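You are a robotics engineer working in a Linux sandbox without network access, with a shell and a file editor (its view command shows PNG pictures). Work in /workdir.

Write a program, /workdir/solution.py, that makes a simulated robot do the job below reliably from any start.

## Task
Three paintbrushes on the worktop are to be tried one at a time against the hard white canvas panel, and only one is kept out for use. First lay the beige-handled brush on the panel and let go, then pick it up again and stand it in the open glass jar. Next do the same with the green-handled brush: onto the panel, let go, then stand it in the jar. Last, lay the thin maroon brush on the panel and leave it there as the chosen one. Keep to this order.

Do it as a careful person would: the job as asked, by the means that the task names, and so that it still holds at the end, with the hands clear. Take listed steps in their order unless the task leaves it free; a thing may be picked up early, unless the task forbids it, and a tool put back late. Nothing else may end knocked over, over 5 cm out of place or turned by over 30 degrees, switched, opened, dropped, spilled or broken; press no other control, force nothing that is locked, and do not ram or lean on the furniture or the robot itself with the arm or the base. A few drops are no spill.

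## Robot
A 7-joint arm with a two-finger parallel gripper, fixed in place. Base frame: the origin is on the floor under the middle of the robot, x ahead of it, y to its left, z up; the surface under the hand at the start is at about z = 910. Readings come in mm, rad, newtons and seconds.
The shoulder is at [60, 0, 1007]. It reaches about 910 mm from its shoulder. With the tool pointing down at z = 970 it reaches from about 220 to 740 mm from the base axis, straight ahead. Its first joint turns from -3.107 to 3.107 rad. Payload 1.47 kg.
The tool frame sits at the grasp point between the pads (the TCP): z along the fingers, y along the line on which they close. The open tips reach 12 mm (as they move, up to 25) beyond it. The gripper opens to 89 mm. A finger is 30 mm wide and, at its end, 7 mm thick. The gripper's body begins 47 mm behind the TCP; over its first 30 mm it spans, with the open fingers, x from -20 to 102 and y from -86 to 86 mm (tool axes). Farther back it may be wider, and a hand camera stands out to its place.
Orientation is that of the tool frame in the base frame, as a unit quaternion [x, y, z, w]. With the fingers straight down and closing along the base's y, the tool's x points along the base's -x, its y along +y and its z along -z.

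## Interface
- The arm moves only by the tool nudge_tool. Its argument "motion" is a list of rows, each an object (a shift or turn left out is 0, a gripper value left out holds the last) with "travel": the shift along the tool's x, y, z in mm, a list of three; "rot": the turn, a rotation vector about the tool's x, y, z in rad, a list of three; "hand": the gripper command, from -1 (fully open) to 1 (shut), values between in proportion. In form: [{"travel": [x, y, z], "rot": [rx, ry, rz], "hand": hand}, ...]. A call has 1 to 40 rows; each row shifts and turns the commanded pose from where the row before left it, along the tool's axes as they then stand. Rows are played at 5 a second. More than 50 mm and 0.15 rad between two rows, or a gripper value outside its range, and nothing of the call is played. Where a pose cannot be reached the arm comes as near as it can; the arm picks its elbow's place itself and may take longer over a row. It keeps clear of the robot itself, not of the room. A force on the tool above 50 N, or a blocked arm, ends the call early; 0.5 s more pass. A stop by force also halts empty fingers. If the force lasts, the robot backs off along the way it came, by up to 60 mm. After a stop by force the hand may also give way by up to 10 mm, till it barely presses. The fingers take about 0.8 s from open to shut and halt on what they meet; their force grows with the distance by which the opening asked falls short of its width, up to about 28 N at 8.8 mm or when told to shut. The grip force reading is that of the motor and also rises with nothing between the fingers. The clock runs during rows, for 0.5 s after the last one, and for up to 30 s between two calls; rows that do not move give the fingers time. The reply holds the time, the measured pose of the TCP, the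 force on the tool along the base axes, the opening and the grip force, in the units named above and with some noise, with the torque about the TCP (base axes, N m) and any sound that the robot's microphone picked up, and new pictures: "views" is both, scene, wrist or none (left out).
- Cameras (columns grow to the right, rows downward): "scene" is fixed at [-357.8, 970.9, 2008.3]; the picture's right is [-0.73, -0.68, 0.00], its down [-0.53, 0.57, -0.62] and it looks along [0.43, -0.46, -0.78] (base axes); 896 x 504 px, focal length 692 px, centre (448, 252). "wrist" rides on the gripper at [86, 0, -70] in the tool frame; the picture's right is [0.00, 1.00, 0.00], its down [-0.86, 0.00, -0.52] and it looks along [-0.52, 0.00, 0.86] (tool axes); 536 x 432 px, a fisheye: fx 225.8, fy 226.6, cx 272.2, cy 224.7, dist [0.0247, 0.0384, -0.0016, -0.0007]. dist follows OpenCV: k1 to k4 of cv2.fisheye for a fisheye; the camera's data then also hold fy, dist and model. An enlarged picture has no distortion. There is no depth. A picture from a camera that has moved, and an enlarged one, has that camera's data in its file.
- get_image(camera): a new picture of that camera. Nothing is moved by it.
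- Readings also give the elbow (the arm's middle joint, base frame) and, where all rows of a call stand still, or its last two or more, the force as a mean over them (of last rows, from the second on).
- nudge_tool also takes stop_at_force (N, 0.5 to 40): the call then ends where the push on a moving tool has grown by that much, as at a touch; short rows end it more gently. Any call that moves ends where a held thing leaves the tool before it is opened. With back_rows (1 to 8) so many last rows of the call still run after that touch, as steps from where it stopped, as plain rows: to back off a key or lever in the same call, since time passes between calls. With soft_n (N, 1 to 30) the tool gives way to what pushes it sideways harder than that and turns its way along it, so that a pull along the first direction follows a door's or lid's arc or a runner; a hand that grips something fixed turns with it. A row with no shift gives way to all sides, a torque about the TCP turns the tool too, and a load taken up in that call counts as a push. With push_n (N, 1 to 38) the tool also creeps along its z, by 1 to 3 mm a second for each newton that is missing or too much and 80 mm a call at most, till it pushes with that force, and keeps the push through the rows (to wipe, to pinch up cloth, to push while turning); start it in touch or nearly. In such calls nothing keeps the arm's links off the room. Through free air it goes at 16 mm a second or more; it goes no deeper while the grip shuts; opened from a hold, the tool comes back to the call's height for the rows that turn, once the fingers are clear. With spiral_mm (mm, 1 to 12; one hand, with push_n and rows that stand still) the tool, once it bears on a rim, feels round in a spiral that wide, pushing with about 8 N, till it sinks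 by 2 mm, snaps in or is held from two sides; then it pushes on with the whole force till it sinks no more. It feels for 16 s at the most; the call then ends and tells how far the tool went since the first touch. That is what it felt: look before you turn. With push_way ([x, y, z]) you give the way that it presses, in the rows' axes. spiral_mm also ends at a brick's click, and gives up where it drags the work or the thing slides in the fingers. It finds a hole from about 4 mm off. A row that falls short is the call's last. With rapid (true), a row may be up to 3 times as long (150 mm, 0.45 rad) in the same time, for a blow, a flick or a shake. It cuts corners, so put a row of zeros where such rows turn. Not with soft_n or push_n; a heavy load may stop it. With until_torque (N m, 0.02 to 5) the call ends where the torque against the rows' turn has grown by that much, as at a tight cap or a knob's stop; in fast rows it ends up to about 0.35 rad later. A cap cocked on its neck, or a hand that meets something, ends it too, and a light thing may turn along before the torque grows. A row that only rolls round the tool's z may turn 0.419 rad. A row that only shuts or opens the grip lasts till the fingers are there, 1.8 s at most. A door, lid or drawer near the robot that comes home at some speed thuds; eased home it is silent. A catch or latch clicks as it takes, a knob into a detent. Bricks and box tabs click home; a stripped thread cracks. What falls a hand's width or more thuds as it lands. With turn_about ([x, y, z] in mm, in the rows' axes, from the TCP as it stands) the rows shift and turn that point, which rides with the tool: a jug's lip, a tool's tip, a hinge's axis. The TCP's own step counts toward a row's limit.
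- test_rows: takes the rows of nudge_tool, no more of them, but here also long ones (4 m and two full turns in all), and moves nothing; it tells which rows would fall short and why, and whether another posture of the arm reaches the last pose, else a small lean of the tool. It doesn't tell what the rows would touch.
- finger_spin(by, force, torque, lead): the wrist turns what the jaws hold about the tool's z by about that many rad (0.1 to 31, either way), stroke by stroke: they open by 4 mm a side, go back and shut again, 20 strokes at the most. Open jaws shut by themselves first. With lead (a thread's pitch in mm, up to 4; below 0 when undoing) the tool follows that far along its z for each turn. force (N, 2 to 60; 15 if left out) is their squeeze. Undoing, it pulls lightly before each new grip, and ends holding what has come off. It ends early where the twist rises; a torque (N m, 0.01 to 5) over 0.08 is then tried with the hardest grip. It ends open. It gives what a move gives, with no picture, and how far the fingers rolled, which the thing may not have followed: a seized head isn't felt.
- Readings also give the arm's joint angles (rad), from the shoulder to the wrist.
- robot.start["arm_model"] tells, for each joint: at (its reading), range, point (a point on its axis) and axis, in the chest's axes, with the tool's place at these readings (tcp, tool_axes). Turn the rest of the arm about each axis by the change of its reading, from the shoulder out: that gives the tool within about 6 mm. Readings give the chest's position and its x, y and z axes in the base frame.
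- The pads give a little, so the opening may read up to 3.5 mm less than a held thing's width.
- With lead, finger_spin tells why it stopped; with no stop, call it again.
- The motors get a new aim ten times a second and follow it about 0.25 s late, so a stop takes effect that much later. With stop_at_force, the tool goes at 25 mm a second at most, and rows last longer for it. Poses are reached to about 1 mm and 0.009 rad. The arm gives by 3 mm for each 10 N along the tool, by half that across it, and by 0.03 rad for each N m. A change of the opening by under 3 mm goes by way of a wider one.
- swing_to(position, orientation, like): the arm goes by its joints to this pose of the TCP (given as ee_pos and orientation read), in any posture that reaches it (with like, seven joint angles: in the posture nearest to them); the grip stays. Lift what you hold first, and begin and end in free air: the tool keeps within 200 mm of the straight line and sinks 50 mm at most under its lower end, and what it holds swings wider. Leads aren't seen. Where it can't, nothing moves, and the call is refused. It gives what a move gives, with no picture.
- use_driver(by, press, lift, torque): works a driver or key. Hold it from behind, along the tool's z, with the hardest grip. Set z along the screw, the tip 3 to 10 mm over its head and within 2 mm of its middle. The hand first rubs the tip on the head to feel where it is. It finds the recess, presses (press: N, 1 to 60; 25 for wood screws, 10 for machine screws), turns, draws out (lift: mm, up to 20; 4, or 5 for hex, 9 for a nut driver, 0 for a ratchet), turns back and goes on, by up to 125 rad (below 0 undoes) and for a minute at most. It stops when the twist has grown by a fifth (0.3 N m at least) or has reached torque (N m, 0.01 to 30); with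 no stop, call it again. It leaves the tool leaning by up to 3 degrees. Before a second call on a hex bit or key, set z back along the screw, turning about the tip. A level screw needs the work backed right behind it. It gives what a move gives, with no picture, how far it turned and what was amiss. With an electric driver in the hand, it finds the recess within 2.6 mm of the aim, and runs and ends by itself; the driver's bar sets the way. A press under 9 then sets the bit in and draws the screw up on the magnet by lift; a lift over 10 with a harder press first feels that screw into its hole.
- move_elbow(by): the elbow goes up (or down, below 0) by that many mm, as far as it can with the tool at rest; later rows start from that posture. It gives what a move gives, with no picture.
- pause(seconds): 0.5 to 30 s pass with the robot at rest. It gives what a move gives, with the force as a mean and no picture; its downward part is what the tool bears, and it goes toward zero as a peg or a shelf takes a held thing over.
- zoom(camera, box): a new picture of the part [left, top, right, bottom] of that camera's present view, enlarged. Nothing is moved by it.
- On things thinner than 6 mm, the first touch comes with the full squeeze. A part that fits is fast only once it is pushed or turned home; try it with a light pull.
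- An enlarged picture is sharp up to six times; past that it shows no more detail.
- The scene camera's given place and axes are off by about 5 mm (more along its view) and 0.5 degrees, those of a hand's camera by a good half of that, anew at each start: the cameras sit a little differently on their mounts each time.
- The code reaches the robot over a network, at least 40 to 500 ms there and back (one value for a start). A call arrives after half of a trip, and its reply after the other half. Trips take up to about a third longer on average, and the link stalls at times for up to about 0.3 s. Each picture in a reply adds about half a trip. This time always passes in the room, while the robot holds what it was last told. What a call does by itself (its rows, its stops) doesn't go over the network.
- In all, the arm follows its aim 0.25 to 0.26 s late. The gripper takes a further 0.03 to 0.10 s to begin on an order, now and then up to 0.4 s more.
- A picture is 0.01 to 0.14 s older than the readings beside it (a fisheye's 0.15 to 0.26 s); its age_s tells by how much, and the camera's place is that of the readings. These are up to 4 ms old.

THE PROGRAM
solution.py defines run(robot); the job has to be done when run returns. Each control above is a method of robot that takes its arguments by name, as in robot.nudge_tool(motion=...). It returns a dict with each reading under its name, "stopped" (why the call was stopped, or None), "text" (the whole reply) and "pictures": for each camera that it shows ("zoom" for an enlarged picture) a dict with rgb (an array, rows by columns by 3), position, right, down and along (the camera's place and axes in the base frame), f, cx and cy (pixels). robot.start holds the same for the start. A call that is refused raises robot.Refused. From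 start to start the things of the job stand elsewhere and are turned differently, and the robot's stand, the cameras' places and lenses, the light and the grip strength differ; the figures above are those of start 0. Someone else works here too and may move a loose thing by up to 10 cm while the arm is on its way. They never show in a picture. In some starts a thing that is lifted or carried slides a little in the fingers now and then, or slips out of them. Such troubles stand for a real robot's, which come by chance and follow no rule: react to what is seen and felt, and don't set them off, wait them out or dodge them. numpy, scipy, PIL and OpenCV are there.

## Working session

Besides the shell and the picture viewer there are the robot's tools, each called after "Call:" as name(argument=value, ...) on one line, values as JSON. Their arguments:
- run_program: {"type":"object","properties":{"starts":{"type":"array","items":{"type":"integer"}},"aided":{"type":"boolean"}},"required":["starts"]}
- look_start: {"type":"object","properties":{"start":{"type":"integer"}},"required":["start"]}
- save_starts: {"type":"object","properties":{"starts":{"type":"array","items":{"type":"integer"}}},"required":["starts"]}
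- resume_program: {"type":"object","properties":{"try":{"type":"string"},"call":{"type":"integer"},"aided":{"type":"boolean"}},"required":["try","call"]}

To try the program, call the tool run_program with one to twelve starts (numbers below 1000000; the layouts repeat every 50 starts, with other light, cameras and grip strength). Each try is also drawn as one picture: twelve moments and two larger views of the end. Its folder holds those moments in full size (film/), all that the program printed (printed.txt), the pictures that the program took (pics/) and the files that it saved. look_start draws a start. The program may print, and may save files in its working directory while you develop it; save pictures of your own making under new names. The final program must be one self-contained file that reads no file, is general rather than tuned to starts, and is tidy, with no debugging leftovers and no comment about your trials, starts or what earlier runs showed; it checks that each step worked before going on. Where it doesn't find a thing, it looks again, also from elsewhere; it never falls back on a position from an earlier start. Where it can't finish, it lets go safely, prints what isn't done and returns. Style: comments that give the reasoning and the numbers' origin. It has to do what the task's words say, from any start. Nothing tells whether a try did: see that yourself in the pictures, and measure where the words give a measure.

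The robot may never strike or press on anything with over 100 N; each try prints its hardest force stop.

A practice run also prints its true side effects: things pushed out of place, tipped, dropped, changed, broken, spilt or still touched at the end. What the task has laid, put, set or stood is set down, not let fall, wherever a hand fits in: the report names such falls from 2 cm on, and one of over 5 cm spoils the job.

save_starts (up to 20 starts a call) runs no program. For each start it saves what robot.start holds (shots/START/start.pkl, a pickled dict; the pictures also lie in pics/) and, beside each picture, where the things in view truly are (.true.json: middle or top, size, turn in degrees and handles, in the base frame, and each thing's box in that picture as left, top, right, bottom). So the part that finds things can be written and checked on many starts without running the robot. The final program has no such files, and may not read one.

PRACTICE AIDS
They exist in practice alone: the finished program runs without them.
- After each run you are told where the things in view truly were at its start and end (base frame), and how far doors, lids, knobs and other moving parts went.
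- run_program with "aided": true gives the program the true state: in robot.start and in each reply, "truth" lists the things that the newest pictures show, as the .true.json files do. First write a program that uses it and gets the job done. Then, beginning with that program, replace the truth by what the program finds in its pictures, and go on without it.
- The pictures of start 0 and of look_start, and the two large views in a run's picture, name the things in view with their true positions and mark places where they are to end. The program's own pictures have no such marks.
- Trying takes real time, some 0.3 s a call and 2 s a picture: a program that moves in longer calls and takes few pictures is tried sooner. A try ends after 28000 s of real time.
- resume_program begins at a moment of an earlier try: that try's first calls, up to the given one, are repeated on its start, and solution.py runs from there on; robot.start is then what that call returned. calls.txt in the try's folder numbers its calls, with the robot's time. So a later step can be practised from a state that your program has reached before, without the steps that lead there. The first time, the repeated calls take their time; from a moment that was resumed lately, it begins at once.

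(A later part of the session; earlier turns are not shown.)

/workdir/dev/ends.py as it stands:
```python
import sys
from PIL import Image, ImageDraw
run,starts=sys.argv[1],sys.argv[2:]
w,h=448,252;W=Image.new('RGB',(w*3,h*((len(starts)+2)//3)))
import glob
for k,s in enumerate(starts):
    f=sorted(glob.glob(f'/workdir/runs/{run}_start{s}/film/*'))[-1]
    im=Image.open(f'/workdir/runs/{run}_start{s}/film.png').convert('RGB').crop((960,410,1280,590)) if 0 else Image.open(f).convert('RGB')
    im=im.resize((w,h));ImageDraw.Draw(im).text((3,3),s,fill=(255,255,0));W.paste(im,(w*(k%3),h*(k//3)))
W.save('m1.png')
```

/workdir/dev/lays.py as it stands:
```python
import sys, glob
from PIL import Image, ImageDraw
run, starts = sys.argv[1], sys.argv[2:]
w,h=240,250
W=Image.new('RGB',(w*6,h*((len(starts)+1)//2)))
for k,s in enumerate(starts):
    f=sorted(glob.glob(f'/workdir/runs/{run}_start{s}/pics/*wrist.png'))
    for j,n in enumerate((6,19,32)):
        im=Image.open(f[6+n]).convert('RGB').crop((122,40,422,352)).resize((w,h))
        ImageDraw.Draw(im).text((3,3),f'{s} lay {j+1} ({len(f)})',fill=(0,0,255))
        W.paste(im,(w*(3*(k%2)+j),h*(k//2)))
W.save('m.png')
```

```bash
cd /workdir/dev/parts; cat 3_plan.py 4_hand.py
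```

```text
# ----------------------------------------------------------------------------
# Planning. Many ways to do a step are checked against the room, and the one
# with the most space and the least motion is taken.
# ----------------------------------------------------------------------------

HOVER = 90.0     # the hand waits this high over a grasp; its camera then sees a whole brush
SPREAD = 32.0    # opening around a handle: 9 mm to spare on each side of the thickest


def corner_gap(a, b):
    """Signed distance to the region where both a and b are below 0."""
    return np.hypot(np.maximum(a, 0), np.maximum(b, 0)) + np.minimum(np.maximum(a, b), 0)


def cylinder_gap(balls, cylinders):
    """The least distance of each set of balls from upright cylinders."""
    x, y, z, radius = np.moveaxis(balls.astype(np.float32), -1, 0)
    gap = np.full(x.shape[:-1], 500.0)
    for cx, cy, size, bottom, top in np.float32(cylinders):
        outside = corner_gap(np.hypot(x - cx, y - cy) - size, np.maximum(bottom - z, z - top))
        gap = np.minimum(gap, (outside - radius).min(-1))
    return gap


def brush_balls(brush, pose):
    s = np.linspace(brush.stations[0], brush.stations[-1], 19)
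    centres = along(pose, s)
    radii = np.broadcast_to(radius_at(brush, s)[:, None], centres.shape[:-1] + (1,))
    return np.concatenate([centres, radii], -1)


def shortfall(gap, least, ample):
    """A cost that grows from 0 to 1 as a gap shrinks, and is endless below the least."""
    return np.where(gap < least, np.inf, ramp(gap, ample, least) ** 2)


def some_cheap(cost, count):
    """Of very many choices, a varied lot of the cheaper ones will do."""
    order = np.argsort(cost + RANDOM.uniform(0, 3, len(cost)))[:count]
    return order[np.isfinite(cost[order])]


def pick_from(stack, index):
    """The same index into each field of a Pose, an Entry or Ways."""
    return type(stack)(*(field[index] for field in stack))


def grasps(brush, stations, tilts, camera_sides):
    """Ways to hold a lying brush, as its poses in the tool frame.

    A positive tilt points the fingers toward the tail, and camera side 1 puts
    the camera there. The fingertips' lowest corner stays 1 mm off the surface.
    """
    s, tilt, side = (c[:, None] for c in combinations(stations, np.radians(tilts), camera_sides))
    x, _, z = np.eye(3)
    axis = -side * np.cos(tilt) * x - np.sin(tilt) * z
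    up = side * np.sin(tilt) * x - np.cos(tilt) * z
    corner = -15 * side * np.sign(tilt) * x + tip_reach(SPREAD) * z
    return Pose(corner + (radius_at(brush, 20) - 1) * up - s * axis, axis)


def tool_pose(grasp, pose, side):
    """The tool's pose that brings a held brush to a pose, with the hand on the given side."""
    def frame(axis, toward):
        third = unit(np.cross(axis, toward))
        return np.stack(np.broadcast_arrays(axis, np.cross(third, axis), third), -1)

    R = frame(pose.axis, side) @ np.swapaxes(frame(grasp.axis, -UP), -1, -2)
    return pose.centre - apply(R, grasp.centre), R


def panel_pose(brush, panel):
    """A brush along each of the panel's diagonals, both ways: the only lines of 218 mm.

    The thin brush fits. A flat one is shifted so that its bristles, which bear
    on the surface, are on the panel and only its raised tail sticks out.
    """
    corner = np.arctan2(PANEL[1], PANEL[0])
    turns = np.array([corner, -corner, np.pi + corner, np.pi - corner])
    axis = heading(bearing(panel.axis) + turns)
    shift = max(brush.stations[-1] - 104, 0)    # the tip ends 5 mm short of the corner
    return Pose(panel.centre + radius_at(brush, 20) * UP - shift * axis, axis)


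# A way into the jar: the level direction in which the hand points, the brush's
# lean, the direction of that lean, how far beside the jar's middle it passes,
# and how far it bows toward the hand at first.
Entry = namedtuple("Entry", "azimuth lean toward aside bow")
JAR_STROKE = 145.0   # from the jar's floor to where the tail waits 40 mm over the rim


def jar_pose(brush, jar, entry, height):
    """The brush with its tail this far from the jar's floor, and the side its hand is on.

    It goes in leaning, so that it has only a little way to tip, in a known
    direction, when it is let go. The bow keeps the arm low and within reach.
    """
    _, lean, _, aside, bow = (np.asarray(field)[..., None] for field in entry)
    toward, side = heading(entry.toward), -heading(entry.azimuth)
    height, slant = np.asarray(height)[..., None], UP + lean * toward
    # The rim is crossed off its middle, which leaves the tail room on the floor.
    mouth = at_height(jar, JAR_RIM) + 25 * lean * toward + aside * np.cross(UP, toward)
    tail = mouth - (JAR_RIM - JAR_FLOOR) * slant + height * unit(slant)
    axis = unit(slant + bow * height / JAR_STROKE * side)
    return Pose(tail - brush.stations[0] * axis, axis), side


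def off_middle(jar, pose):
    """How far from the jar's middle a brush's axis crosses the level of the rim."""
    crossing = pose.centre + (JAR_RIM - pose.centre[..., 2:]) / pose.axis[..., 2:] * pose.axis
    return norm((crossing - jar)[..., :2])


def brush_cylinders(brush, pose):
    return [(x, y, r + 1, z - r, z + r) for x, y, z, r in brush_balls(brush, pose)]


WITHDRAWAL = 70.0    # back along the fingers, clear of a standing brush
COMPASS = np.radians(np.arange(0, 360, 15))

# Grasps as stations, tilts in degrees and camera sides. For the jar, the fingers
# have to stay above its rim, and the camera has to look toward the tail.
LAY_GRASPS = (-70, -50, -25, 0, 20, 32), (0, -10, 10, -20, 20, -35, 35), (1, -1)
JAR_GRASPS = (20, 33, 46), (20, 35, 45), (1,)

# For each way to do a step: the index of the choice, the posture to start in,
# the cost, and the balls that hand and arm sweep.
Ways = namedtuple("Ways", "choice q cost swept")


class Room:
    """The furniture and the things as last seen, and plans that keep clear of them."""

    def __init__(self, arm, inward, edge):
        self.arm, self.inward, self.edge = arm, inward, edge
        self.along = np.cross(UP, inward)
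        self.panel = self.jar = None
        self.brushes = {}
        # Until the survey is done, the whole worktop counts as filled up to 235 mm.
        self.bystanders = [cylinder(inward * (edge + 5000), 5000, 0, 235)]

    def depth(self, points):
        return points @ self.inward - self.edge

    def place(self, aside, depth, z):
        return aside * self.along + (self.edge + depth) * self.inward + z * UP

    def on_panel(self, brush):
        """Whether the brush lies there with all of it over the panel but its very ends."""
        pose = self.brushes.get(brush)
        return (pose is not None and not stands(pose)
                and over_panel(self.panel, along(pose, [-75, 85])).all())

    def obstacles(self, without, jar=True):
        cylinders = list(self.bystanders)
        if jar and self.jar is not None:
            cylinders += [cylinder(self.jar, JAR_RADIUS, 0, 85), cylinder(self.jar, 30, 85, 103)]
        for brush, pose in self.brushes.items():
            if brush != without:
                cylinders += brush_cylinders(brush, pose)
        return cylinders

    def gap(self, balls, cylinders, touching=0):
        """Distance from the room. The first `touching` balls may meet the worktop."""
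        depth, z = self.depth(balls[..., :3]), balls[..., 2]
        worktop = corner_gap(-depth, z - TOP)
        worktop[..., :touching] = np.inf
        fixed = np.min([worktop, corner_gap(SHELF - depth, SHELF_Z - z), WALL - depth], 0)
        return np.minimum((fixed - balls[..., 3]).min(-1), cylinder_gap(balls, cylinders))

    def arm_gap(self, q, hand, cylinders):
        """The links' distance from the room, and the hand's from the robot's own body."""
        links = self.arm.balls(q)
        outer = np.concatenate([links[:, 12:], hand], 1)
        column = [(*self.arm.shoulder[:2], 70, 0, self.arm.shoulder[2] + 60)]
        upper = (norm(outer[:, :, None, :3] - links[:, None, :3, :3])
                 - outer[:, :, None, 3] - links[:, None, :3, 3]).min((1, 2))
        return np.min([self.gap(links, cylinders), cylinder_gap(outer, column), upper], 0)

    def ways(self, brush, p, R, cost):
        """The postures in which the tool can follow each row of poses."""
        cylinders, balls = self.obstacles(brush), hand_balls(SPREAD)
        # The wrist is 247 mm behind the TCP and gets at most 730 mm from the shoulder.
        cost = np.where(norm(p - 247 * R[..., 2] - self.arm.shoulder).max(1) < 730, cost, np.inf)
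        choice = some_cheap(cost, 3000)
        gap = self.gap(place_balls(balls, p[choice], R[choice]), cylinders, PAD_BALLS).min(1)
        cost = cost[choice] + 3 * shortfall(gap, 3, 25)
        lot = some_cheap(cost, 500)
        if not len(lot):
            return Ways(lot, np.zeros((0, 7)), np.zeros(0), np.zeros((0, 1, 4)))
        index, start = self.arm.postures(p[choice[lot], 0], R[choice[lot], 0])
        # A wrist bent backward is a long swing from the other postures, so it costs extra.
        choice, cost = choice[lot[index]], cost[lot[index]] + 1.5 * ramp(start[:, 5], 0.4, -0.2)
        q, swept = start, []
        for k in range(p.shape[1]):
            q, found = self.arm.solve(p[choice, k], R[choice, k], q, 4)
            hand = place_balls(balls, p[choice, k], R[choice, k])
            gap = self.arm_gap(q, hand[:, PAD_BALLS:], cylinders)
            slack = np.where(found, self.arm.slack(q), -1)
            cost += 2 * (shortfall(gap, 15, 60) + shortfall(slack, 0, 0.4)) / p.shape[1]
            swept += [hand, self.arm.balls(q)[:, 6:] + (0, 0, 0, 12)]
        return pick_from(Ways(choice, start, cost, np.concatenate(swept, 1)), np.isfinite(cost))

    def tool_over(self, grasp, pose, height):
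        """The tool's pose for a brush at this height over a lying pose."""
        # Upright, the hand reaches 698 mm from the shoulder on the worktop and 666 mm at
        # HOVER; each 0.1 rad of roll toward the shoulder adds 26 mm. Past 0.3 rad the
        # upper pad would no longer get below a thin handle's middle.
        out = (pose.centre - self.arm.shoulder) * (1, 1, 0)
        roll = (np.interp(norm(out), (630, 710, 770), (0, 0.1, 0.3))
                + 0.15 * ramp(norm(out), 630, 710) * height / HOVER)[..., None]
        return tool_pose(grasp, Pose(pose.centre + height * UP, pose.axis), UP - roll * unit(out))

    def ways_down(self, brush, grasp, pose):
        """Ways to come down to lying poses, with or for the brush."""
        p, R = zip(*[self.tool_over(grasp, pose, height) for height in np.linspace(HOVER, 0, 4)])
        return self.ways(brush, np.stack(p, 1), np.stack(R, 1), np.zeros(len(p[0])))

    def ways_to_lay(self, brush, grasp, poses):
        """Ways to lay the brush down, for each grasp and pose, and the pose of each."""
        which, where = combinations(range(len(grasp.centre)), range(len(poses.centre)))
        grasp, pose = pick_from(grasp, which), pick_from(poses, where)
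        ways = self.ways_down(brush, grasp, pose)
        # Upright fingers near the brush's balance point, 15 mm from its middle, hold it best.
        cost = (3 * shortfall(cylinder_gap(brush_balls(brush, pose), self.obstacles(brush)), 2, 25)
                + 1.5 * np.abs(grasp.axis[:, 2]) + 0.008 * np.abs(station(grasp) - 15))
        return (ways._replace(choice=which[ways.choice], cost=ways.cost + cost[ways.choice]),
                where[ways.choice])

    def ways_to_stand(self, brush, grasp, hindrance):
        """Ways into the jar, for each grasp and entry, and the entry of each."""
        outward = bearing(self.jar - self.arm.shoulder)
        azimuth, lean, turn, aside, bow = combinations(
            outward + np.radians(np.arange(-135, 136, 7.5)), (0.17, 0.3), COMPASS[::2],
            (0,) if brush == BEIGE_BRUSH else (-12, 0, 12), (0, 0.35))
        entry = Entry(azimuth, lean, azimuth + turn, aside, bow)
        heights = np.linspace(JAR_STROKE, 0, 5)[:, None]
        pose, side = jar_pose(brush, self.jar, entry, heights)
        moving = brush_balls(brush, pose)
        # Tipping sideways it lands on a finger, which may drag it round toward the hand.
        resting = entry.toward + np.outer((0, 0.6, 1.2), np.sin(turn) * (np.cos(turn) < 0.4))
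        cost = (3 * shortfall(self.gap(moving, self.obstacles(brush, jar=False), 19).min(0), -3, 12)
                + shortfall(JAR_MOUTH - 7 - off_middle(self.jar, pose)[2:].max(0), 2, 14)
                + np.interp(resting, COMPASS, hindrance, period=2 * np.pi).max(0) + bow
                + 0.25 * (1 - np.cos(turn)))    # leaning away, it tips out of the fingers
        # The hand's picture ends at a slope of 0.42 to the fingers; the mouth should be in it.
        ahead = along(grasp, [brush.stations[0] - 40])[:, 0] - CAMERA
        awkward = 1.5 * ramp(ahead[:, 0] / ahead[:, 2], 0.3, 0.55) + 0.004 * station(grasp)
        which, way = combinations(range(len(grasp.centre)), some_cheap(cost, len(cost)))
        p, R = tool_pose(pick_from(grasp, which), pick_from(pose, np.s_[:, way]), side[way])
        p = np.vstack([p, [p[-1] - share * WITHDRAWAL * R[-1, :, :, 2] for share in (0.5, 1)]])
        R = np.vstack([R, R[[-1, -1]]])
        ways = self.ways(brush, p.swapaxes(0, 1), R.swapaxes(0, 1), cost[way] + awkward[which])
        way = way[ways.choice]
        swept = np.concatenate([ways.swept, moving[-1, way] - (0, 0, 0, 3)], 1)
        return ways._replace(choice=which[ways.choice], swept=swept), pick_from(entry, way)

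    def hindrance(self, brush):
        """What it costs the later steps if this brush leans each way in the jar."""
        steps = []
        for later in BRUSHES[BRUSHES.index(brush) + 1:]:
            options, places = grasps(later, *LAY_GRASPS), panel_pose(later, self.panel)
            empty = copy.copy(self)
            empty.brushes = {other: pose for other, pose in self.brushes.items() if stands(pose)}
            steps += [self.ways_down(later, options, self.brushes[later]),
                      empty.ways_to_lay(later, options, places)[0]]
            if later != MAROON_BRUSH:
                options = grasps(later, *JAR_GRASPS)
                steps += [empty.ways_to_lay(later, options, places)[0],
                          empty.ways_to_stand(later, options, 0 * COMPASS)[0]]
        costs = np.zeros(len(COMPASS))
        for ways in steps:
            # Only what comes within 130 mm of the jar can meet a brush in it.
            distance = norm(ways.swept[..., :2] - self.jar[:2]) - ways.swept[..., 3]
            balls = ways.swept[:, (distance < 130).any(0)] if (distance < 130).any() else ways.swept
            for k, toward in enumerate(heading(COMPASS)[:, :2]):
                resting = standing_pose(brush, self.jar, np.r_[-29 * toward, 18 * toward])
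                gap = cylinder_gap(balls, brush_cylinders(brush, resting))
                costs[k] += (ways.cost + 3 * shortfall(gap, 3, 25)).min(initial=15)
        # It may come to rest a step of the compass off its aim.
        costs = (np.roll(costs, 1) + 2 * costs + np.roll(costs, -1)) / 4
        # Its head reaches 85 mm from the jar's middle. Where that is in the wall, it
        # slides along the wall, to either side.
        walled = self.depth(self.jar + 85 * heading(COMPASS)) > WALL
        costs[walled] = costs[np.roll(walled, 1) | np.roll(walled, -1)].max(initial=0)
        return costs - costs.min()

    def costs_to_jar(self, brush):
        """For each diagonal of the panel, the cost of going on from there to the jar."""
        options, poses = grasps(brush, *JAR_GRASPS), panel_pose(brush, self.panel)
        onward, _ = self.ways_to_stand(brush, options, self.hindrance(brush))
        return np.array([best_chain(None, self.ways_down(brush, options, pick_from(poses, k)),
                                    onward).min(initial=20) for k in range(4)])

    def route(self, start, goal, balls, held):
        """Postures to swing through, each reached in a straight line of the joints."""
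        cylinders = self.obstacles(held)

        def gap(q):
            hand = place_balls(balls, *self.arm.forward(q)[:2])
            return np.minimum(self.gap(hand, cylinders), self.arm_gap(q, hand, cylinders) - 10)

        ends = np.array([start, goal])
        (first, last), spare = self.arm.forward(ends)[0], gap(ends) - 2
        for stops in (0, 1, 2, 3, 3, 5, 5):
            count, t = 100 if stops else 1, np.linspace(0, 1, stops + 2)[:, None]
            arch = np.sqrt(np.maximum(4 * t * (1 - t), 0))
            lift = (RANDOM.uniform(0, 250, (count, 1, 1)) * UP
                    + RANDOM.normal(0, 25 * stops, (count, 1, 3)) * [1, 1, 0])
            q = start + t * (goal - start) + arch * RANDOM.normal(0, 0.1 * stops, (count, 1, 7))
            aim = first + t * (last - first) + arch * lift
            q = self.arm.solve(aim.reshape(-1, 3), None, q.reshape(-1, 7), 6)[0].reshape(q.shape)
            q[:, 0], q[:, -1] = start, goal
            share = np.linspace(0, 1, 80 // (stops + 1))[:, None]
            path = q[:, :-1, None] + share * np.diff(q, axis=1)[:, :, None]
            tcp = self.arm.forward(path.reshape(-1, 7))[0].reshape(path.shape[:-1] + (3,))
            # swing_to takes another way if the tool strays 200 mm or sinks 50 mm.
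            line = tcp[:, :, :1] + share * (tcp[:, :, -1:] - tcp[:, :, :1])
            good = ((norm(tcp - line) < 130)
                    & (tcp[..., 2] > line[..., 2].min(2, keepdims=True) - 30)).all((1, 2))
            good &= (self.arm.slack(q[:, 1:-1]) > 0).all(1)
            cost = norm(np.diff(q, axis=1)).sum(1)
            if held:
                # Low and over the worktop, a brush that slips can be picked up again.
                inside = min(60, self.depth(first), self.depth(last)) - 20
                good &= self.depth(tcp).min((1, 2)) > inside
                cost += tcp[..., 2].mean((1, 2)) / 100
            # 25 mm are kept, or near an end as much as that end has.
            for k in np.flatnonzero(good)[np.argsort(cost[good])]:
                samples = path[k].reshape(-1, 7)
                need = np.min(spare + 60 * norm(samples[:, None] - ends) ** 2, 1)
                if (gap(samples) > np.minimum(need, 25)).all():
                    return q[k, 1:]
        return None


def best_chain(q, first, second):
    """The cheapest way to go on from posture q by a first and a second way with one grasp."""
    if not len(first.cost) or not len(second.cost):
        return np.full(len(first.cost), np.inf)
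    travel = np.where(first.choice[:, None] == second.choice,
                      effort(first.q[:, None], second.q) + second.cost, np.inf)
    return (0 if q is None else 0.3 * effort(q, first.q)) + first.cost + travel.min(1)


def effort(q0, q1):
    """The cost of a swing; the last joint only spins the hand and counts less."""
    return 0.4 * norm((q1 - q0) * [1, 1, 1, 1, 1, 1, 0.5])


# ----------------------------------------------------------------------------
# Driving the robot
# ----------------------------------------------------------------------------

class Hand:
    """The robot's controls in base coordinates, with its latest readings."""

    def __init__(self, robot):
        self.robot, self.arm = robot, Arm(robot.start)
        self.corrections = {"wrist": np.zeros(6), "scene": np.zeros(6)}
        self.read(robot.start)

    def read(self, reply):
        self.p, self.q = np.array(reply["ee_pos"]), np.array(reply["joint angles"])
        self.R = Rotation.from_quat(reply["orientation"]).as_matrix()
        self.opening, self.stopped = reply["opening"], reply.get("stopped")

    def settle(self):
        """Wait out the arm's lag and a picture's age, 0.26 s each."""
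        self.read(self.robot.pause(seconds=0.5))

    def glide(self, p, R=None, step=18.0, touch=None):
        """Go straight to a pose; with touch (N), say whether something stopped the hand."""
        spin = self.R.T @ turn_between(self.R, self.R if R is None else R)
        count = int(np.clip(np.ceil(max(norm(p - self.p) / step, norm(spin) / 0.08)), 1, 40))
        frames = self.R @ Rotation.from_rotvec(np.outer(range(count), spin / count)).as_matrix()
        rows = [{"travel": ((p - self.p) / count @ frame).tolist(), "rot": (spin / count).tolist()}
                for frame in frames]
        guard = {"stop_at_force": touch} if touch else {}
        self.read(self.robot.nudge_tool(motion=rows, **guard))
        stopped = self.stopped
        self.settle()
        self.stopped = stopped
        return bool(stopped)

    def set_opening(self, opening):
        self.read(self.robot.nudge_tool(motion=[{"hand": 1 - 2 * opening / FULL_OPENING}]))
        self.settle()

    def swing(self, q, splits=3):
        """Go to a posture; a stretch for which swing_to finds no way is done in halves."""
        p, R = self.arm.forward(q[None])[:2]
        quaternion = Rotation.from_matrix(R[0]).as_quat()
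        try:
            self.read(self.robot.swing_to(position=p[0].tolist(), orientation=quaternion.tolist(),
                                          like=q.tolist()))
        except self.robot.Refused:
            if not splits:
                raise
            self.swing((self.q + q) / 2, splits - 1)
            if not self.stopped:
                self.swing(q, splits - 1)

    def view(self, camera, picture):
        hand = place_balls(hand_balls(self.opening), self.p, self.R)
        if camera == "wrist":
            balls = hand[:-3]    # the last three are this camera itself
        else:
            balls = np.vstack([hand, self.arm.balls(self.q[None])[0]])
        return View(camera, picture, self.corrections[camera], balls)

    def picture(self, camera):
        return self.view(camera, self.robot.get_image(camera=camera)["pictures"][camera])

    def enlarged(self, camera, box):
        reply = self.robot.zoom(camera=camera, box=[float(edge) for edge in box])
        return self.view(camera, reply["pictures"]["zoom"])

    def close_up(self, view, points):
        """An enlarged picture of the points, as a list that is empty if they are out of view."""
        pixels = view.project(points)
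        pixels = np.clip(pixels[pixels[:, 0] > -1e3], 0, view.size)
        if not len(pixels) or np.ptp(pixels, axis=0).min() < 20:
            return []
        return [self.enlarged(view.camera, [*pixels.min(0), *pixels.max(0)])]
```

```bash
cd /workdir/dev/parts; cat 5_job.py
```

```text
# ----------------------------------------------------------------------------
# The job
# ----------------------------------------------------------------------------

# Least scores at which a thing counts as seen: about half of a clear sighting.
BRUSH_SEEN, PANEL_SEEN, JAR_SEEN = 0.3, 0.15, 0.18
TOUCH = 3.0      # N; six times the noise of the force reading
REACH = 130.0    # around a thing's last place: it may have been moved by 100 mm
PATIENCE = 6     # setbacks without progress before the job is given up


def box_around(centre, half, height):
    """The corners of a box that stands on a point."""
    return centre + np.column_stack(combinations((-half, half), (-half, half), (0, height)))


def stack(*poses):
    return Pose(*map(np.array, zip(*poses)))


class Job:
    def __init__(self, robot):
        self.robot, self.hand = robot, Hand(robot)
        first = [self.hand.view(name, robot.start["pictures"][name]) for name in ("scene", "wrist")]
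        self.scene = first[0]
        self.room = Room(self.hand.arm, *find_front_edge(first))
        # The part of the worktop that the arm reaches, and a little beyond its edge.
        self.worktop = Grid(self.room.place(0, 290, TOP), self.room.along, (640, 330), 1.5)
        self.calibrated = False
        self.held = self.grasp = None
        self.doubt = 0.0         # by how many rad the held brush may have pivoted unseen
        self.laid = None         # the brush last let go of on the panel
        self.tried = set()       # the brushes that were then seen to lie there
        self.places = []         # where brushes were taken from: level spots for a brush
        self.setbacks = 0        # since the job last got further
        # A pose in free air that a straight line leads to; at first, above all things.
        self.refuge = at_height(self.hand.p, max(self.hand.p[2], TOP + 290)), self.hand.R

    # -- Getting about -------------------------------------------------------

    def balls(self):
        """The hand and what it holds, in the tool frame."""
        balls = hand_balls(self.hand.opening)
        if not self.held:
            return balls
        brush = brush_balls(self.held, self.grasp)
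        brush[:, 3] += self.doubt * norm(brush[:, :3] - PAD)
        return np.vstack([balls, brush])

    def take_best(self, ways, cost=None):
        """Swing to the start of the cheapest way that can be got to, and return its index."""
        if cost is None:
            cost = ways.cost + effort(self.hand.q, ways.q)
        # After a setback some chance is mixed in, so that the same way isn't tried again.
        cost = cost + RANDOM.uniform(0, 0.5 * self.setbacks, len(cost))
        for k in np.argsort(cost)[:min(np.isfinite(cost).sum(), 8)]:
            route = self.room.route(self.hand.q, ways.q[k], self.balls(), self.held)
            if route is None:
                continue
            self.refuge = None
            try:
                for q in route:
                    self.hand.swing(q)
                    self.check_grip()
                    if self.hand.stopped:
                        raise Setback(f"the arm was stopped on its way ({self.hand.stopped})")
            except self.robot.Refused:
                continue
            self.hand.settle()
            self.refuge = self.hand.p, self.hand.R
            return k
        raise Setback("no free way for the arm")

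    def glide(self, p, R=None):
        """A move through free air."""
        stopped = self.hand.glide(p, R)
        self.check_grip()
        if stopped or norm(self.hand.p - p) > 6:
            raise Setback(f"the hand fell short of its aim ({self.hand.stopped})")

    def feel(self, p, R, way, early):
        """Creep along `way` to a pose; a touch has to come at most `early` mm before it."""
        # 3 mm rows while far off; the 1 mm rows keep a touch under 10 N despite the lag.
        touched = (self.hand.glide(p - 9 * way, R, step=3.0, touch=TOUCH)
                   or self.hand.glide(p + 14 * way, R, step=1.0, touch=TOUCH))
        self.check_grip()
        short = (p - self.hand.p) @ way
        if not touched or short > early:
            raise Setback(f"a touch came {short:.0f} mm early" if touched else "no surface is felt")

    def check_grip(self):
        # Even the thin handle keeps the fingers 4 mm apart.
        if self.held and self.hand.opening < 2.5:
            name, self.held = self.held.name, None
            raise Setback(f"the {name} has slipped out of the fingers")

    # -- Looking -------------------------------------------------------------

    def view_from(self, aside, depth):
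        """Go to where the hand's camera looks down on this part of the worktop."""
        room, p = self.room, self.room.place(aside, depth, TOP + 285)
        out = (p - room.arm.shoulder) * (1, 1, 0)
        p = p - max(norm(out) - 640, 0) * unit(out)    # short of a stretched arm
        # Turned outward as the arm is, and tilted to make up for the camera's slant.
        R = (Rotation.from_euler("z", bearing(room.inward) + aside / 900)
             * Rotation.from_euler("x", np.pi) * Rotation.from_euler("y", 0.42)).as_matrix()
        self.take_best(room.ways(None, p[None, None], R[None, None], np.zeros(1)))

    def survey(self, offset):
        """Pictures of the whole worktop, taken along a zigzag."""
        hand, room, views = self.hand, self.room, []
        stations = [(-360, 130), (-216, 250), (-72, 110), (72, 270), (216, 110), (360, 230)]
        if hand.p @ room.along > 0:
            stations.reverse()
        missed = 0
        for k, (aside, depth) in enumerate(stations):
            try:
                self.view_from(aside + offset, depth - offset)
            except Setback:
                # Four viewpoints still show all of it; with fewer, splashes pass for things.
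                missed += 1
                if missed > 2:
                    raise
                continue
            if hand.opening < 80:
                hand.set_opening(FULL_OPENING)    # out of the camera's way
            views += [hand.picture("wrist"), hand.enlarged("wrist", (134, 50, 410, 326))]
            # The scene camera gets each part of the worktop while the arm is off it.
            part = room.place(stations[(k + 3) % 6][0], 300, TOP)
            views += hand.close_up(self.scene, box_around(part, 200, 220))
        if not self.calibrated:
            sharp = [view for view in views if not view.fisheye]
            hand.corrections, self.calibrated = calibrate(sharp, self.worktop), True
            for view in views + [self.scene]:
                view.correct(hand.corrections[view.camera])
        return views

    def look(self, centre, height=0):
        """New pictures of a place from both cameras."""
        wide = self.hand.picture("wrist")
        views = [wide, *self.hand.close_up(self.scene, box_around(centre, 170, height))]
        if height:    # the jar's thin rim needs the hand's camera enlarged too
            views += self.hand.close_up(wide, box_around(centre + 80 * UP, 70, 80))
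        return views

    def near(self, centre, half):
        return Grid(centre, self.room.along, (half + REACH,) * 2, 1.5)

    def take_stock(self):
        """Find all things; where one isn't seen, look again from other places."""
        room, grid = self.room, self.worktop
        for offset in (0, 50, -40):
            views = self.survey(offset)
            panel, panel_score = find_panel(views, grid, room.panel)
            jar, jar_score = find_jar(views, grid, room.jar)
            seen, brushes = {"panel": panel_score > PANEL_SEEN, "jar": jar_score > JAR_SEEN}, {}
            for brush in BRUSHES:
                brushes[brush], score = max(find_lying_brush(brush, views, grid, panel),
                                            find_standing_brush(brush, views, jar),
                                            key=lambda found: found[1])
                seen[brush.name] = score > BRUSH_SEEN
            if all(seen.values()):
                room.panel, room.jar, room.brushes = panel, jar, brushes
                room.bystanders = find_bystanders(views, grid, jar)
                return
        raise Lost("can't find the " + " and the ".join(name for name in seen if not seen[name]))

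    def see_panel(self, views):
        """Update the panel's place, and return how far its corners have moved."""
        old = self.room.panel
        panel, score = find_panel(views, self.near(old.centre, 100), old)
        if score < PANEL_SEEN:
            raise Setback("the panel isn't in sight")
        # The panel looks the same turned end for end; this keeps the diagonals' numbers.
        self.room.panel = panel._replace(axis=panel.axis * np.copysign(1, panel.axis @ old.axis))
        return norm(panel.centre - old.centre) + 109 * norm(self.room.panel.axis - old.axis)

    def see_jar(self, views):
        """Update the jar and what stands in it, and return how far it has moved."""
        room, old = self.room, self.room.jar
        jar, score = find_jar(views, self.near(old, 40), old)
        if score < JAR_SEEN:
            # A clear view has three quarters of the rim. Where the robot itself hides
            # more, the jar is looked for again from closer by.
            rim = at_height(old, JAR_RIM) + JAR_MOUTH * heading(COMPASS)
            if blend(views, rim, lambda view: 1.0).mean() > 0.55:
                raise Setback("the jar isn't in sight")
            return 0
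        room.jar = jar
        for brush, pose in room.brushes.items():
            if stands(pose):
                new, score = find_standing_brush(brush, views, jar)
                carried = pose._replace(centre=pose.centre + jar - old)
                room.brushes[brush] = new if score > BRUSH_SEEN else carried
        return norm(jar - old)

    def see_lying(self, brush, views):
        """Update a lying brush's place, and return how far its ends have moved."""
        room, old = self.room, self.room.brushes[brush]
        pose, score = find_lying_brush(brush, views, self.near(old.centre, 100), room.panel, old)
        if score < BRUSH_SEEN:
            raise Setback(f"the {brush.name} isn't in sight")
        room.brushes[brush] = pose
        return shift_between(brush, old, pose)

    def see_standing(self, brush, views):
        self.room.brushes[brush], score = find_standing_brush(brush, views, self.room.jar)
        if score < BRUSH_SEEN:
            raise Setback(f"the {brush.name} isn't seen in the jar")

    def see_held(self, views):
        """Update the grasp, and return how far the brush's ends have moved in the hand."""
        self.check_grip()
        old = self.grasp
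        grasp, score = find_held_brush(self.held, views, old, self.hand.p, self.hand.R)
        if score < BRUSH_SEEN:
            raise Setback(f"the {self.held.name} isn't seen in the fingers")
        self.grasp = grasp
        return shift_between(self.held, old, grasp)

    # -- Taking and placing --------------------------------------------------

    def pick(self, brush, options, onward):
        """Take a lying brush by the grasp that best suits the ways onward()."""
        hand, room = self.hand, self.room
        hand.set_opening(SPREAD)
        for _ in range(4):
            ways = room.ways_down(brush, options, room.brushes[brush])
            best = self.take_best(ways, best_chain(hand.q, ways, onward()))
            grasp = pick_from(options, ways.choice[best])
            # Look from above and again just short of it; plan anew if it has been moved.
            for height in (25, 15):
                if self.see_lying(brush, self.look(room.brushes[brush].centre)) > 25:
                    break
                self.glide(*room.tool_over(grasp, room.brushes[brush], height))
            else:
                break
            self.glide(*self.refuge)
        else:
            raise Setback(f"the {brush.name} doesn't stay in place")
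        self.feel(*room.tool_over(grasp, room.brushes[brush], 0), -UP, 10)
        # The tips advance 0.3 mm as they shut, so a level hand backs off a little. A
        # rolled one presses instead, and sinks as its lower finger comes in and up.
        self.glide(hand.p + np.interp(abs(hand.R[2, 1]), (0, 0.1, 0.3), (0.6, -1.9, -4.3)) * UP)
        hand.set_opening(0)
        # The opening may read up to 3.5 mm less than the handle is thick.
        if abs(hand.opening - 2 * radius_at(brush, station(grasp))) > 4.5:
            raise Setback(f"the fingers didn't close on the {brush.name}")
        pose = room.brushes.pop(brush)
        self.places.append(pose)
        self.laid = None
        self.held, self.doubt, flat = brush, 0.0, hand.R * (1, 0, 1)    # the pads centre it
        self.grasp = Pose((pose.centre - hand.p) @ flat, unit(pose.axis @ flat))
        self.glide(*self.refuge)
        self.see_held(self.look(pose.centre + HOVER * UP))

    def release(self, pose):
        self.room.brushes[self.held], self.held = pose, None
        self.hand.set_opening(SPREAD)

    def lay(self, pose, early):
        """Lower the held brush to a lying pose till it bears, let go, and go back up."""
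        self.feel(*self.room.tool_over(self.grasp, pose, 0), -UP, early)
        self.release(pose)
        self.glide(*self.refuge)

    def put_aside(self):
        """Lay the held brush back where a brush has lain before."""
        places = stack(*self.places)
        ways, which = self.room.ways_to_lay(self.held, stack(self.grasp), places)
        place = pick_from(places, which[self.take_best(ways)])
        with contextlib.suppress(Setback):    # if it can't be seen, the touch has to do
            self.see_held(self.look(place.centre + HOVER * UP))
        self.check_grip()
        if self.held:
            self.lay(place, 30)

    # -- The steps -----------------------------------------------------------

    def try_on_panel(self, brush):
        """Lay a brush on the panel, let go, and look where it lies."""
        room = self.room
        then = np.zeros(4) if brush == MAROON_BRUSH else room.costs_to_jar(brush)

        def onward(options):
            ways, diagonals = room.ways_to_lay(brush, options, panel_pose(brush, room.panel))
            return ways._replace(cost=ways.cost + then[diagonals]), diagonals

        options = grasps(brush, *LAY_GRASPS)
        self.pick(brush, options, lambda: onward(options)[0])
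        for _ in range(4):
            ways, diagonals = onward(stack(self.grasp))
            diagonal = diagonals[self.take_best(ways)]
            for height in (25, 15):
                views = self.look(room.panel.centre)
                if max(self.see_held(views), self.see_panel(views)) > 25:
                    break
                pose = pick_from(panel_pose(brush, room.panel), diagonal)
                self.glide(*room.tool_over(self.grasp, pose, height))
            else:
                break
            self.glide(*self.refuge)
        else:
            raise Setback("the panel doesn't stay in place")
        self.lay(pose, 15)
        self.laid = brush
        views = self.look(room.panel.centre)
        self.see_panel(views)
        self.see_lying(brush, views)
        if not room.on_panel(brush):
            raise Setback(f"the {brush.name} doesn't lie well on the panel")

    def stand_in_jar(self, brush):
        """Stand a brush in the jar, let go, and see that it stands there."""
        hand, room = self.hand, self.room
        hindrance, options = room.hindrance(brush), grasps(brush, *JAR_GRASPS)

        def onward():
            return room.ways_to_stand(brush, options, hindrance)[0]

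        down, into = room.ways_down(brush, options, room.brushes[brush]), onward()
        if len(into.cost) and np.isinf(best_chain(None, down, into)).all():
            # Laying it on the panel again will turn it a better way.
            self.tried.discard(brush)
            self.laid = None
            raise Setback(f"the {brush.name} can't be taken for the jar as it lies")
        self.pick(brush, options, onward)
        for _ in range(4):
            ways, entries = room.ways_to_stand(brush, stack(self.grasp), hindrance)
            entry = pick_from(entries, self.take_best(ways))
            for height in (JAR_STROKE - 15, JAR_STROKE - 30):
                views = self.look(room.jar, 330)
                if max(self.see_held(views), self.see_jar(views)) > 20:
                    break
                self.glide(*tool_pose(self.grasp, *jar_pose(brush, room.jar, entry, height)))
            else:
                break
            self.glide(*self.refuge)
        else:
            raise Setback("the jar doesn't stay in place")
        pose, side = jar_pose(brush, room.jar, entry, 0)
        self.feel(*tool_pose(self.grasp, pose, side), -pose.axis, 25)
        self.check_in_jar(self.look(room.jar, 240))
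        self.release(pose)
        self.refuge = hand.p - WITHDRAWAL * hand.R[:, 2], hand.R
        self.glide(*self.refuge)
        self.see_standing(brush, self.look(room.jar, 240))

    def check_in_jar(self, views):
        """Before letting go: the jar hasn't gone elsewhere and the handle is in its mouth."""
        hand, room = self.hand, self.room
        jar, score = find_jar(views, self.near(room.jar, 40), room.jar)
        pose = Pose(hand.p + hand.R @ self.grasp.centre, hand.R @ self.grasp.axis)
        if off_middle(jar if score > JAR_SEEN else room.jar, pose) > JAR_MOUTH + 5:
            raise Setback(f"the {self.held.name} has missed the jar")

    def check_all(self):
        """Take the hand clear and see that everything is still as it was left."""
        room = self.room
        self.view_from(np.clip((room.jar + room.panel.centre) @ room.along / 2, -250, 250), 110)
        views = self.look(room.jar, 240)
        for brush in BRUSHES[:2]:
            self.see_standing(brush, views)
        views = self.look(room.panel.centre)
        self.see_panel(views)
        self.see_lying(MAROON_BRUSH, views)
        if not room.on_panel(MAROON_BRUSH):
            raise Setback("the maroon brush is no longer on the panel")

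    def steps_left(self):
        """What is still to do, in the task's order, going by what was last seen."""
        room, steps = self.room, []
        if self.laid and room.on_panel(self.laid):
            self.tried.add(self.laid)
        for brush in BRUSHES:
            chosen = brush == MAROON_BRUSH
            if brush not in self.tried or chosen and not room.on_panel(brush):
                steps.append((self.try_on_panel, brush, "laid on the panel"))
            if not chosen and not (brush in room.brushes and stands(room.brushes[brush])):
                steps.append((self.stand_in_jar, brush, "stood in the jar"))
        return steps

    # -- Setbacks ------------------------------------------------------------

    def back_out(self):
        self.doubt = 0.3
        if not self.held and self.hand.opening < SPREAD - 3:
            self.hand.set_opening(SPREAD)
        if self.refuge is not None:
            self.hand.glide(*self.refuge)
        self.check_grip()

    def recover(self):
        """Get into free air with an empty hand and find all things anew."""
        self.back_out()
        if self.held:
            self.put_aside()
        self.take_stock()

    def give_up(self):
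        """Leave the hand empty and clear."""
        for _ in range(3):
            try:
                self.back_out()
                if self.held:
                    self.put_aside()
                return self.view_from(0, 110)
            except (Setback, self.robot.Refused):
                self.setbacks += 1
        if self.held:
            # With no way to a known spot, it is set down on whatever is below.
            start = self.hand.p
            self.hand.glide(at_height(start, TOP), step=8.0, touch=TOUCH)
            self.hand.set_opening(SPREAD)
            self.hand.glide(start)

    def run(self):
        unsure, fewest = True, np.inf
        while self.setbacks < PATIENCE:
            try:
                if unsure:
                    self.recover()
                steps = self.steps_left()
                if len(steps) < fewest:
                    fewest, self.setbacks = len(steps), 0
                if not steps:
                    if not unsure:    # else the survey has just shown all of it
                        self.check_all()
                    print("Done: two brushes stand in the jar, the maroon one lies on the panel.")
                    return
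                step, brush, _ = steps[0]
                step(brush)
                unsure = False
            except (Setback, self.robot.Refused) as reason:
                print("Setback:", reason)
                self.setbacks, unsure = self.setbacks + 1, True
                if isinstance(reason, Lost):
                    break
        self.give_up()
        left = [f"the {brush.name} is still to be {aim}" for _, brush, aim in self.steps_left()]
        print("Not done:", "; ".join(left) or "the result couldn't be confirmed")


def run(robot):
    Job(robot).run()
```

```bash
cd /workdir/dev; python lays.py 028 238 239 240 241 242 243 244 245 246 247; python ends.py 028 238 239 240 241 242 243 244 245 246 247; ls -la m.png m1.png; cat t63.py t64.py; cat debug.py faults.py
```

```text
-rw-r--r-- 1 agent agent 2483093 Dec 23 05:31 m.png
-rw-r--r-- 1 agent agent 1372154 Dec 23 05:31 m1.png
from lib import *
import json
from PIL import Image
def pic(f,opening=32,corr=None,hand=None):
    d=json.load(open(f[:-4]+'.json'));d={k:(np.array(v) if isinstance(v,list) else v) for k,v in d.items()}
    d['rgb']=np.array(Image.open(f).convert('RGB'))
    cam='wrist' if d['position'][2]<1400 else 'scene'
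    if cam=='wrist':
        A=np.column_stack([d[k] for k in('right','down','along')]);C=np.array([[0,1,0],[-.857,0,-.515],[-.515,0,.857]]).T
        R=A@np.linalg.inv(C);p=d['position']-R@S.CAMERA;hand=(p,R)
        balls=S.place_balls(S.hand_balls(opening)[:-3],p,R)
    elif hand is not None:
        balls=S.place_balls(np.vstack([S.hand_balls(opening),[(0,0,z,50) for z in(-200,-250,-300)]]),*hand)
    else: balls=np.array([[0,0,-9e3,1.]])
    v=S.View(cam,d,np.zeros(6) if corr is None else corr[cam],balls);v.hand=hand
    return v
if __name__=='__main__':
    D='/workdir/runs/027_start228/pics/'
    F=sorted(glob.glob(D+'*zoom.png'))[:12];V=[pic(f,89) for f in F]
    grid=S.Grid(np.array([620,60,910.]),np.array([0,1.,0]),(640,330),1.5)
    corr=S.calibrate(V,grid);print(corr)
    M=S.MAROON_BRUSH;panel=S.Pose(np.array([475,79,914.]),np.array([0,1.,0]));true=S.Pose(np.array([650,72,914.3]),S.heading(np.radians(-147.)))
    ims=[]
    for n in (261,265,271,275):
        w=pic(D+f'{n}_wrist.png',32,corr);z=pic(D+f'{n+1}_zoom.png',32,corr,w.hand)
        pose,sc=S.find_lying_brush(M,[w,z],S.Grid(true.centre,np.array([0,1.,0]),(230,230),1.5),panel,true)
        print(n,((pose.centre-true.centre)@true.axis).round(1),(pose.axis@true.axis).round(2),sc.round(2))
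        for v in (w,z):
            pts=S.along(true,np.arange(-130,130,.5))[:,None]+np.arange(-25,25,.5)[:,None]*np.cross(S.UP,true.axis)
            ims+=[v.sample(v.data['rgb'],pts)[::-1,:,::-1].astype(np.uint8),np.uint8(np.dstack([v.sample(v.match(M.colour),pts)*255]*2+[(1-v.sample(v.free,pts))*150+v.sample(v.match(M.colour),pts)*100]))[::-1]]
    cv2.imwrite('m.png',np.hstack(ims))
    for n in (261,265,271,275):
        w=pic(D+f'{n}_wrist.png',32,corr);z=pic(D+f'{n+1}_zoom.png',32,corr,w.hand)
        for v in (w,z):
            for name,off in(('handle',0),('left',7),('right',-7),('far',20)):
                sh=v.sample(v.shade,S.along(true,np.linspace(10,45,12))+off*np.cross(S.UP,true.axis));sh=np.median(sh,0)
                ch=(sh[0]-(sh[1]+sh[2])/2)+.866j*(sh[1]-sh[2]);print(f'{v.camera[0]} {name} L{sh.mean():.2f} c{abs(ch):.2f} h{np.degrees(np.angle(ch)):.0f}',end=' | ')
            print()
from t63 import *
D='/workdir/runs/028_start242/pics/'
def surv(files,corr=None):
    V=[];hand=None
    for f in files:
        v=pic(f,89,corr,hand);hand=v.hand or hand;V.append(v)
    return V
A=sorted(glob.glob(D+'*.png'));A=[f for f in A if not f.endswith('000_scene.png') and not f.endswith('000_wrist.png')]
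V=surv(A[:18]);n=S.heading(np.radians(45.));al=np.cross(S.UP,n)
corr=S.calibrate([v for v in V if not v.fisheye],S.Grid(n*560+910*S.UP,al,(640,330),1.5))
i=A.index(D+'146_wrist.png');V=surv(A[i:i+18],corr);print([v.camera[0] for v in V])
panel=S.Pose(np.array([343,262,914.]),S.heading(np.radians(56.)));jar=np.array([153,740,910.])
e=np.radians(28);true=S.Pose(np.array([111,817,1045.]),np.cos(e)*S.heading(np.radians(117.))+np.sin(e)*S.UP)
grid=S.Grid(n*560+910*S.UP,al,(640,330),1.5)
for b,c in zip(S.BRUSHES,([142,736,0.],[210,592,0.],[486,460,0.])):
    t=time.time();P=S.find_propped_brush(b,V,S.Grid(np.array(c),al,(260,260),3.0));t=time.time()-t
    for name,(p,s) in (('propped',P),('standing',S.find_standing_brush(b,V,jar)),('lying',S.find_lying_brush(b,V,grid,panel))):
        print(b.name,name,p.centre.round(),p.axis.round(2),'share %.2f ev %.2f'%(s,S.brush_evidence(b,V,p)[0]),'%.1fs'%t)
print(true)


# ---- development only: logging ----
import pickle, time, traceback
_run = run
def run(robot):
    log = {'calls': [], 'looks': []}
    truth = {}
    def f(v, n=0): return '[' + ' '.join(f'{x:.{n}f}' for x in np.ravel(v)) + ']'
    out = open('log.txt', 'w')
    def note(*a): print(f"{log.get('t', 0):6.1f}", *[str(x).replace('the force on the tool changed by as much as was asked; the commanded pose now lies on the row\'s line, as far along as the tool got', 'TOUCH') for x in a], file=out, flush=True)
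    import builtins
    globals()['print'] = lambda *a, **k: builtins.print(*a, **k) if k else (builtins.print(f"{log.get('t', 0):.0f}", *a), note('PRINT', *a))
    class Spy:
        start = robot.start; Refused = robot.Refused
        def __getattr__(self, name):
            def call(**kw):
                try: r = getattr(robot, name)(**kw)
                except robot.Refused as x:
                    note('REFUSED', name, x, f(kw.get('like', []), 2), 'from', f(log.get('q', []), 2)); raise
                if r.get('truth') is not None: log['truth'] = r['truth'] + log.get('truth', [])[:60]
                if 'time_s' in r: log['t'] = r['time_s']; log['q'] = r['joint angles']
                if name == 'swing_to':
                    d = np.abs(np.array(r['joint angles']) - kw['like']).max()
                    note('  swing', f(r['ee_pos']), f(r['joint angles'], 1), f'dq {d:.2f}' if d > .05 else '', r['stopped'] or '')
                elif name == 'nudge_tool' and (r['stopped'] or 'hand' in kw['motion'][0]):
                    note('  nudge', f(r['ee_pos'], 1), 'F', f(r['force'], 1), 'open', r['opening'], r['gripper_force'], r['stopped'] or '')
                if 'sound' in r or 'thud' in r['text']: note('  SOUND', r.get('sound'), [l for l in r['text'].split('\n') if 'thud' in l])
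                return r
            return call
    def true(word, c):
        L = [x for x in log.get('truth', []) if word in x['name'] and 'centre' in x]
        L = [x for x in L[:12] if norm(np.array(x['centre']) - c) < 150] or L
        return min(L[:3], key=lambda x: norm(np.array(x['centre']) - c)) if L else None
    def wrap(name, show):
        old = globals()[name]
        def new(*a):
            r = old(*a); note(' ', name[5:], show(a, r)); return r
        globals()[name] = new
    def versus(word, c):
        x = true(word, c)
        return '' if x is None else f" err {f(c - x['centre'])} yaw {x['yaw']:.0f} tilt {x['tilt']}"
    def brush(a, r): return f"{a[0].name[:5]} {r[1]:.2f} {f(r[0].centre)} yaw {np.degrees(bearing(r[0].axis)):.0f} tilt {np.degrees(np.arcsin(r[0].axis[2])):.0f}" + versus('paintbrush', r[0].centre)
    def held(a, r):
        c, d = a[3] + a[4] @ r[0].centre, a[4] @ r[0].axis
        x = true('paintbrush', c); tr = ''
        if x is not None:
            ct = (np.array(x['centre']) - a[3]) @ a[4]; tr = f" TRUE-in-hand {f(ct, 1)}"
        return (f"{a[0].name[:5]} {r[1]:.2f} station {(PAD - r[0].centre) @ r[0].axis:.0f} (slid {(r[0].centre - a[2].centre) @ r[0].axis:.0f}) pivot {np.degrees(np.cross(a[2].axis, r[0].axis)[1]):.1f}"
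                f" yaw {np.degrees(bearing(d)):.0f} tilt {np.degrees(np.arcsin(d[2])):.0f}" + versus('paintbrush', c) + tr)
    wrap('find_lying_brush', brush); wrap('find_standing_brush', brush); wrap('find_held_brush', held)
    wrap('find_panel', lambda a, r: f"{r[1]:.2f} {f(r[0].centre)} yaw {np.degrees(bearing(r[0].axis)) - 90:.0f}" + versus('canvas', r[0].centre))
    wrap('find_jar', lambda a, r: f"{r[1]:.2f} {f(r[0])}" + versus('glass', r[0] + 51 * UP))
    def step(name):
        old = getattr(Job, name)
        def new(self, *a, **k):
            note(name.upper(), *[getattr(x, 'name', x) for x in a if not isinstance(x, np.ndarray)])
            return old(self, *a, **k)
        setattr(Job, name, new)
    for name in ('try_on_panel', 'stand_in_jar', 'take_stock', 'put_aside', 'check_all', 'give_up'):
        if hasattr(Job, name): step(name)
    def keeper(name):
        old = getattr(Job, name)
        def new(self, *a, **k):
            views = old(self, *a, **k)
            log['job'] = self
            pickle.dump(dict(kind=name, t=log['t'], p=self.hand.p, R=self.hand.R, q=self.hand.q, opening=self.hand.opening, corr=self.hand.corrections,
                             held=self.held and self.held.name, grasp=self.grasp and tuple(self.grasp), truth=log.get('truth'), n=self.room.inward, e=self.room.edge,
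                             views=[(v.camera, v.data, np.packbits(v.free > .99)) for v in views]), open(f"look{len(log['looks']):02d}.pkl", 'wb'))
            note(f"  look{len(log['looks']):02d}"); log['looks'].append(1)
            return views
        setattr(Job, name, new)
    keeper('look'); keeper('survey')
    try: _run(Spy())
    except Exception: print(traceback.format_exc())


# ---- development only: injected faults ----
_run2 = run
def run(robot):
    rng = np.random.default_rng(int(robot.start['pictures']['scene']['rgb'].sum()) % 100000 + SEED)
    state = dict(carry=0, drop=rng.integers(1, 6) if 'drop' in KINDS else -1, moved=0)
    def shift():
        return rng.uniform(40, 100) * heading(rng.uniform(0, 7))
    def turned(axis):
        return Rotation.from_euler('z', rng.uniform(-.3, .3)).apply(axis)
    old_pick, old_swing = Job.pick, Hand.swing
    def pick(self, brush, *a):
        room = self.room
        if 'move' in KINDS and state['moved'] < 3 and rng.random() < .6:
            state['moved'] += 1
            what = rng.choice(['brush', 'target'])
            d = shift()
            if what == 'brush':
                b = room.brushes[brush]; room.brushes[brush] = Pose(b.centre + d, turned(b.axis))
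            elif room.on_panel(brush):
                what = 'jar'; room.jar = room.jar + d
                for k, b in room.brushes.items():
                    if stands(b): room.brushes[k] = Pose(b.centre + d, b.axis)
            else:
                what = 'panel'; room.panel = Pose(room.panel.centre + d, turned(room.panel.axis))
            print('FAULT belief moved', what, d.round())
        old_pick(self, brush, *a)
        state['carry'] += 1
        state['armed'] = state['carry'] == state['drop']
    def swing(self, q, splits=3):
        if state.get('armed'):
            state['armed'] = False
            old_swing(self, self.q + rng.uniform(.2, .9) * (q - self.q))
            print('FAULT drop at', self.p.round())
            self.set_opening(30); self.set_opening(0)
        old_swing(self, q, splits)
    Job.pick, Hand.swing = pick, swing
    _run2(robot)
```

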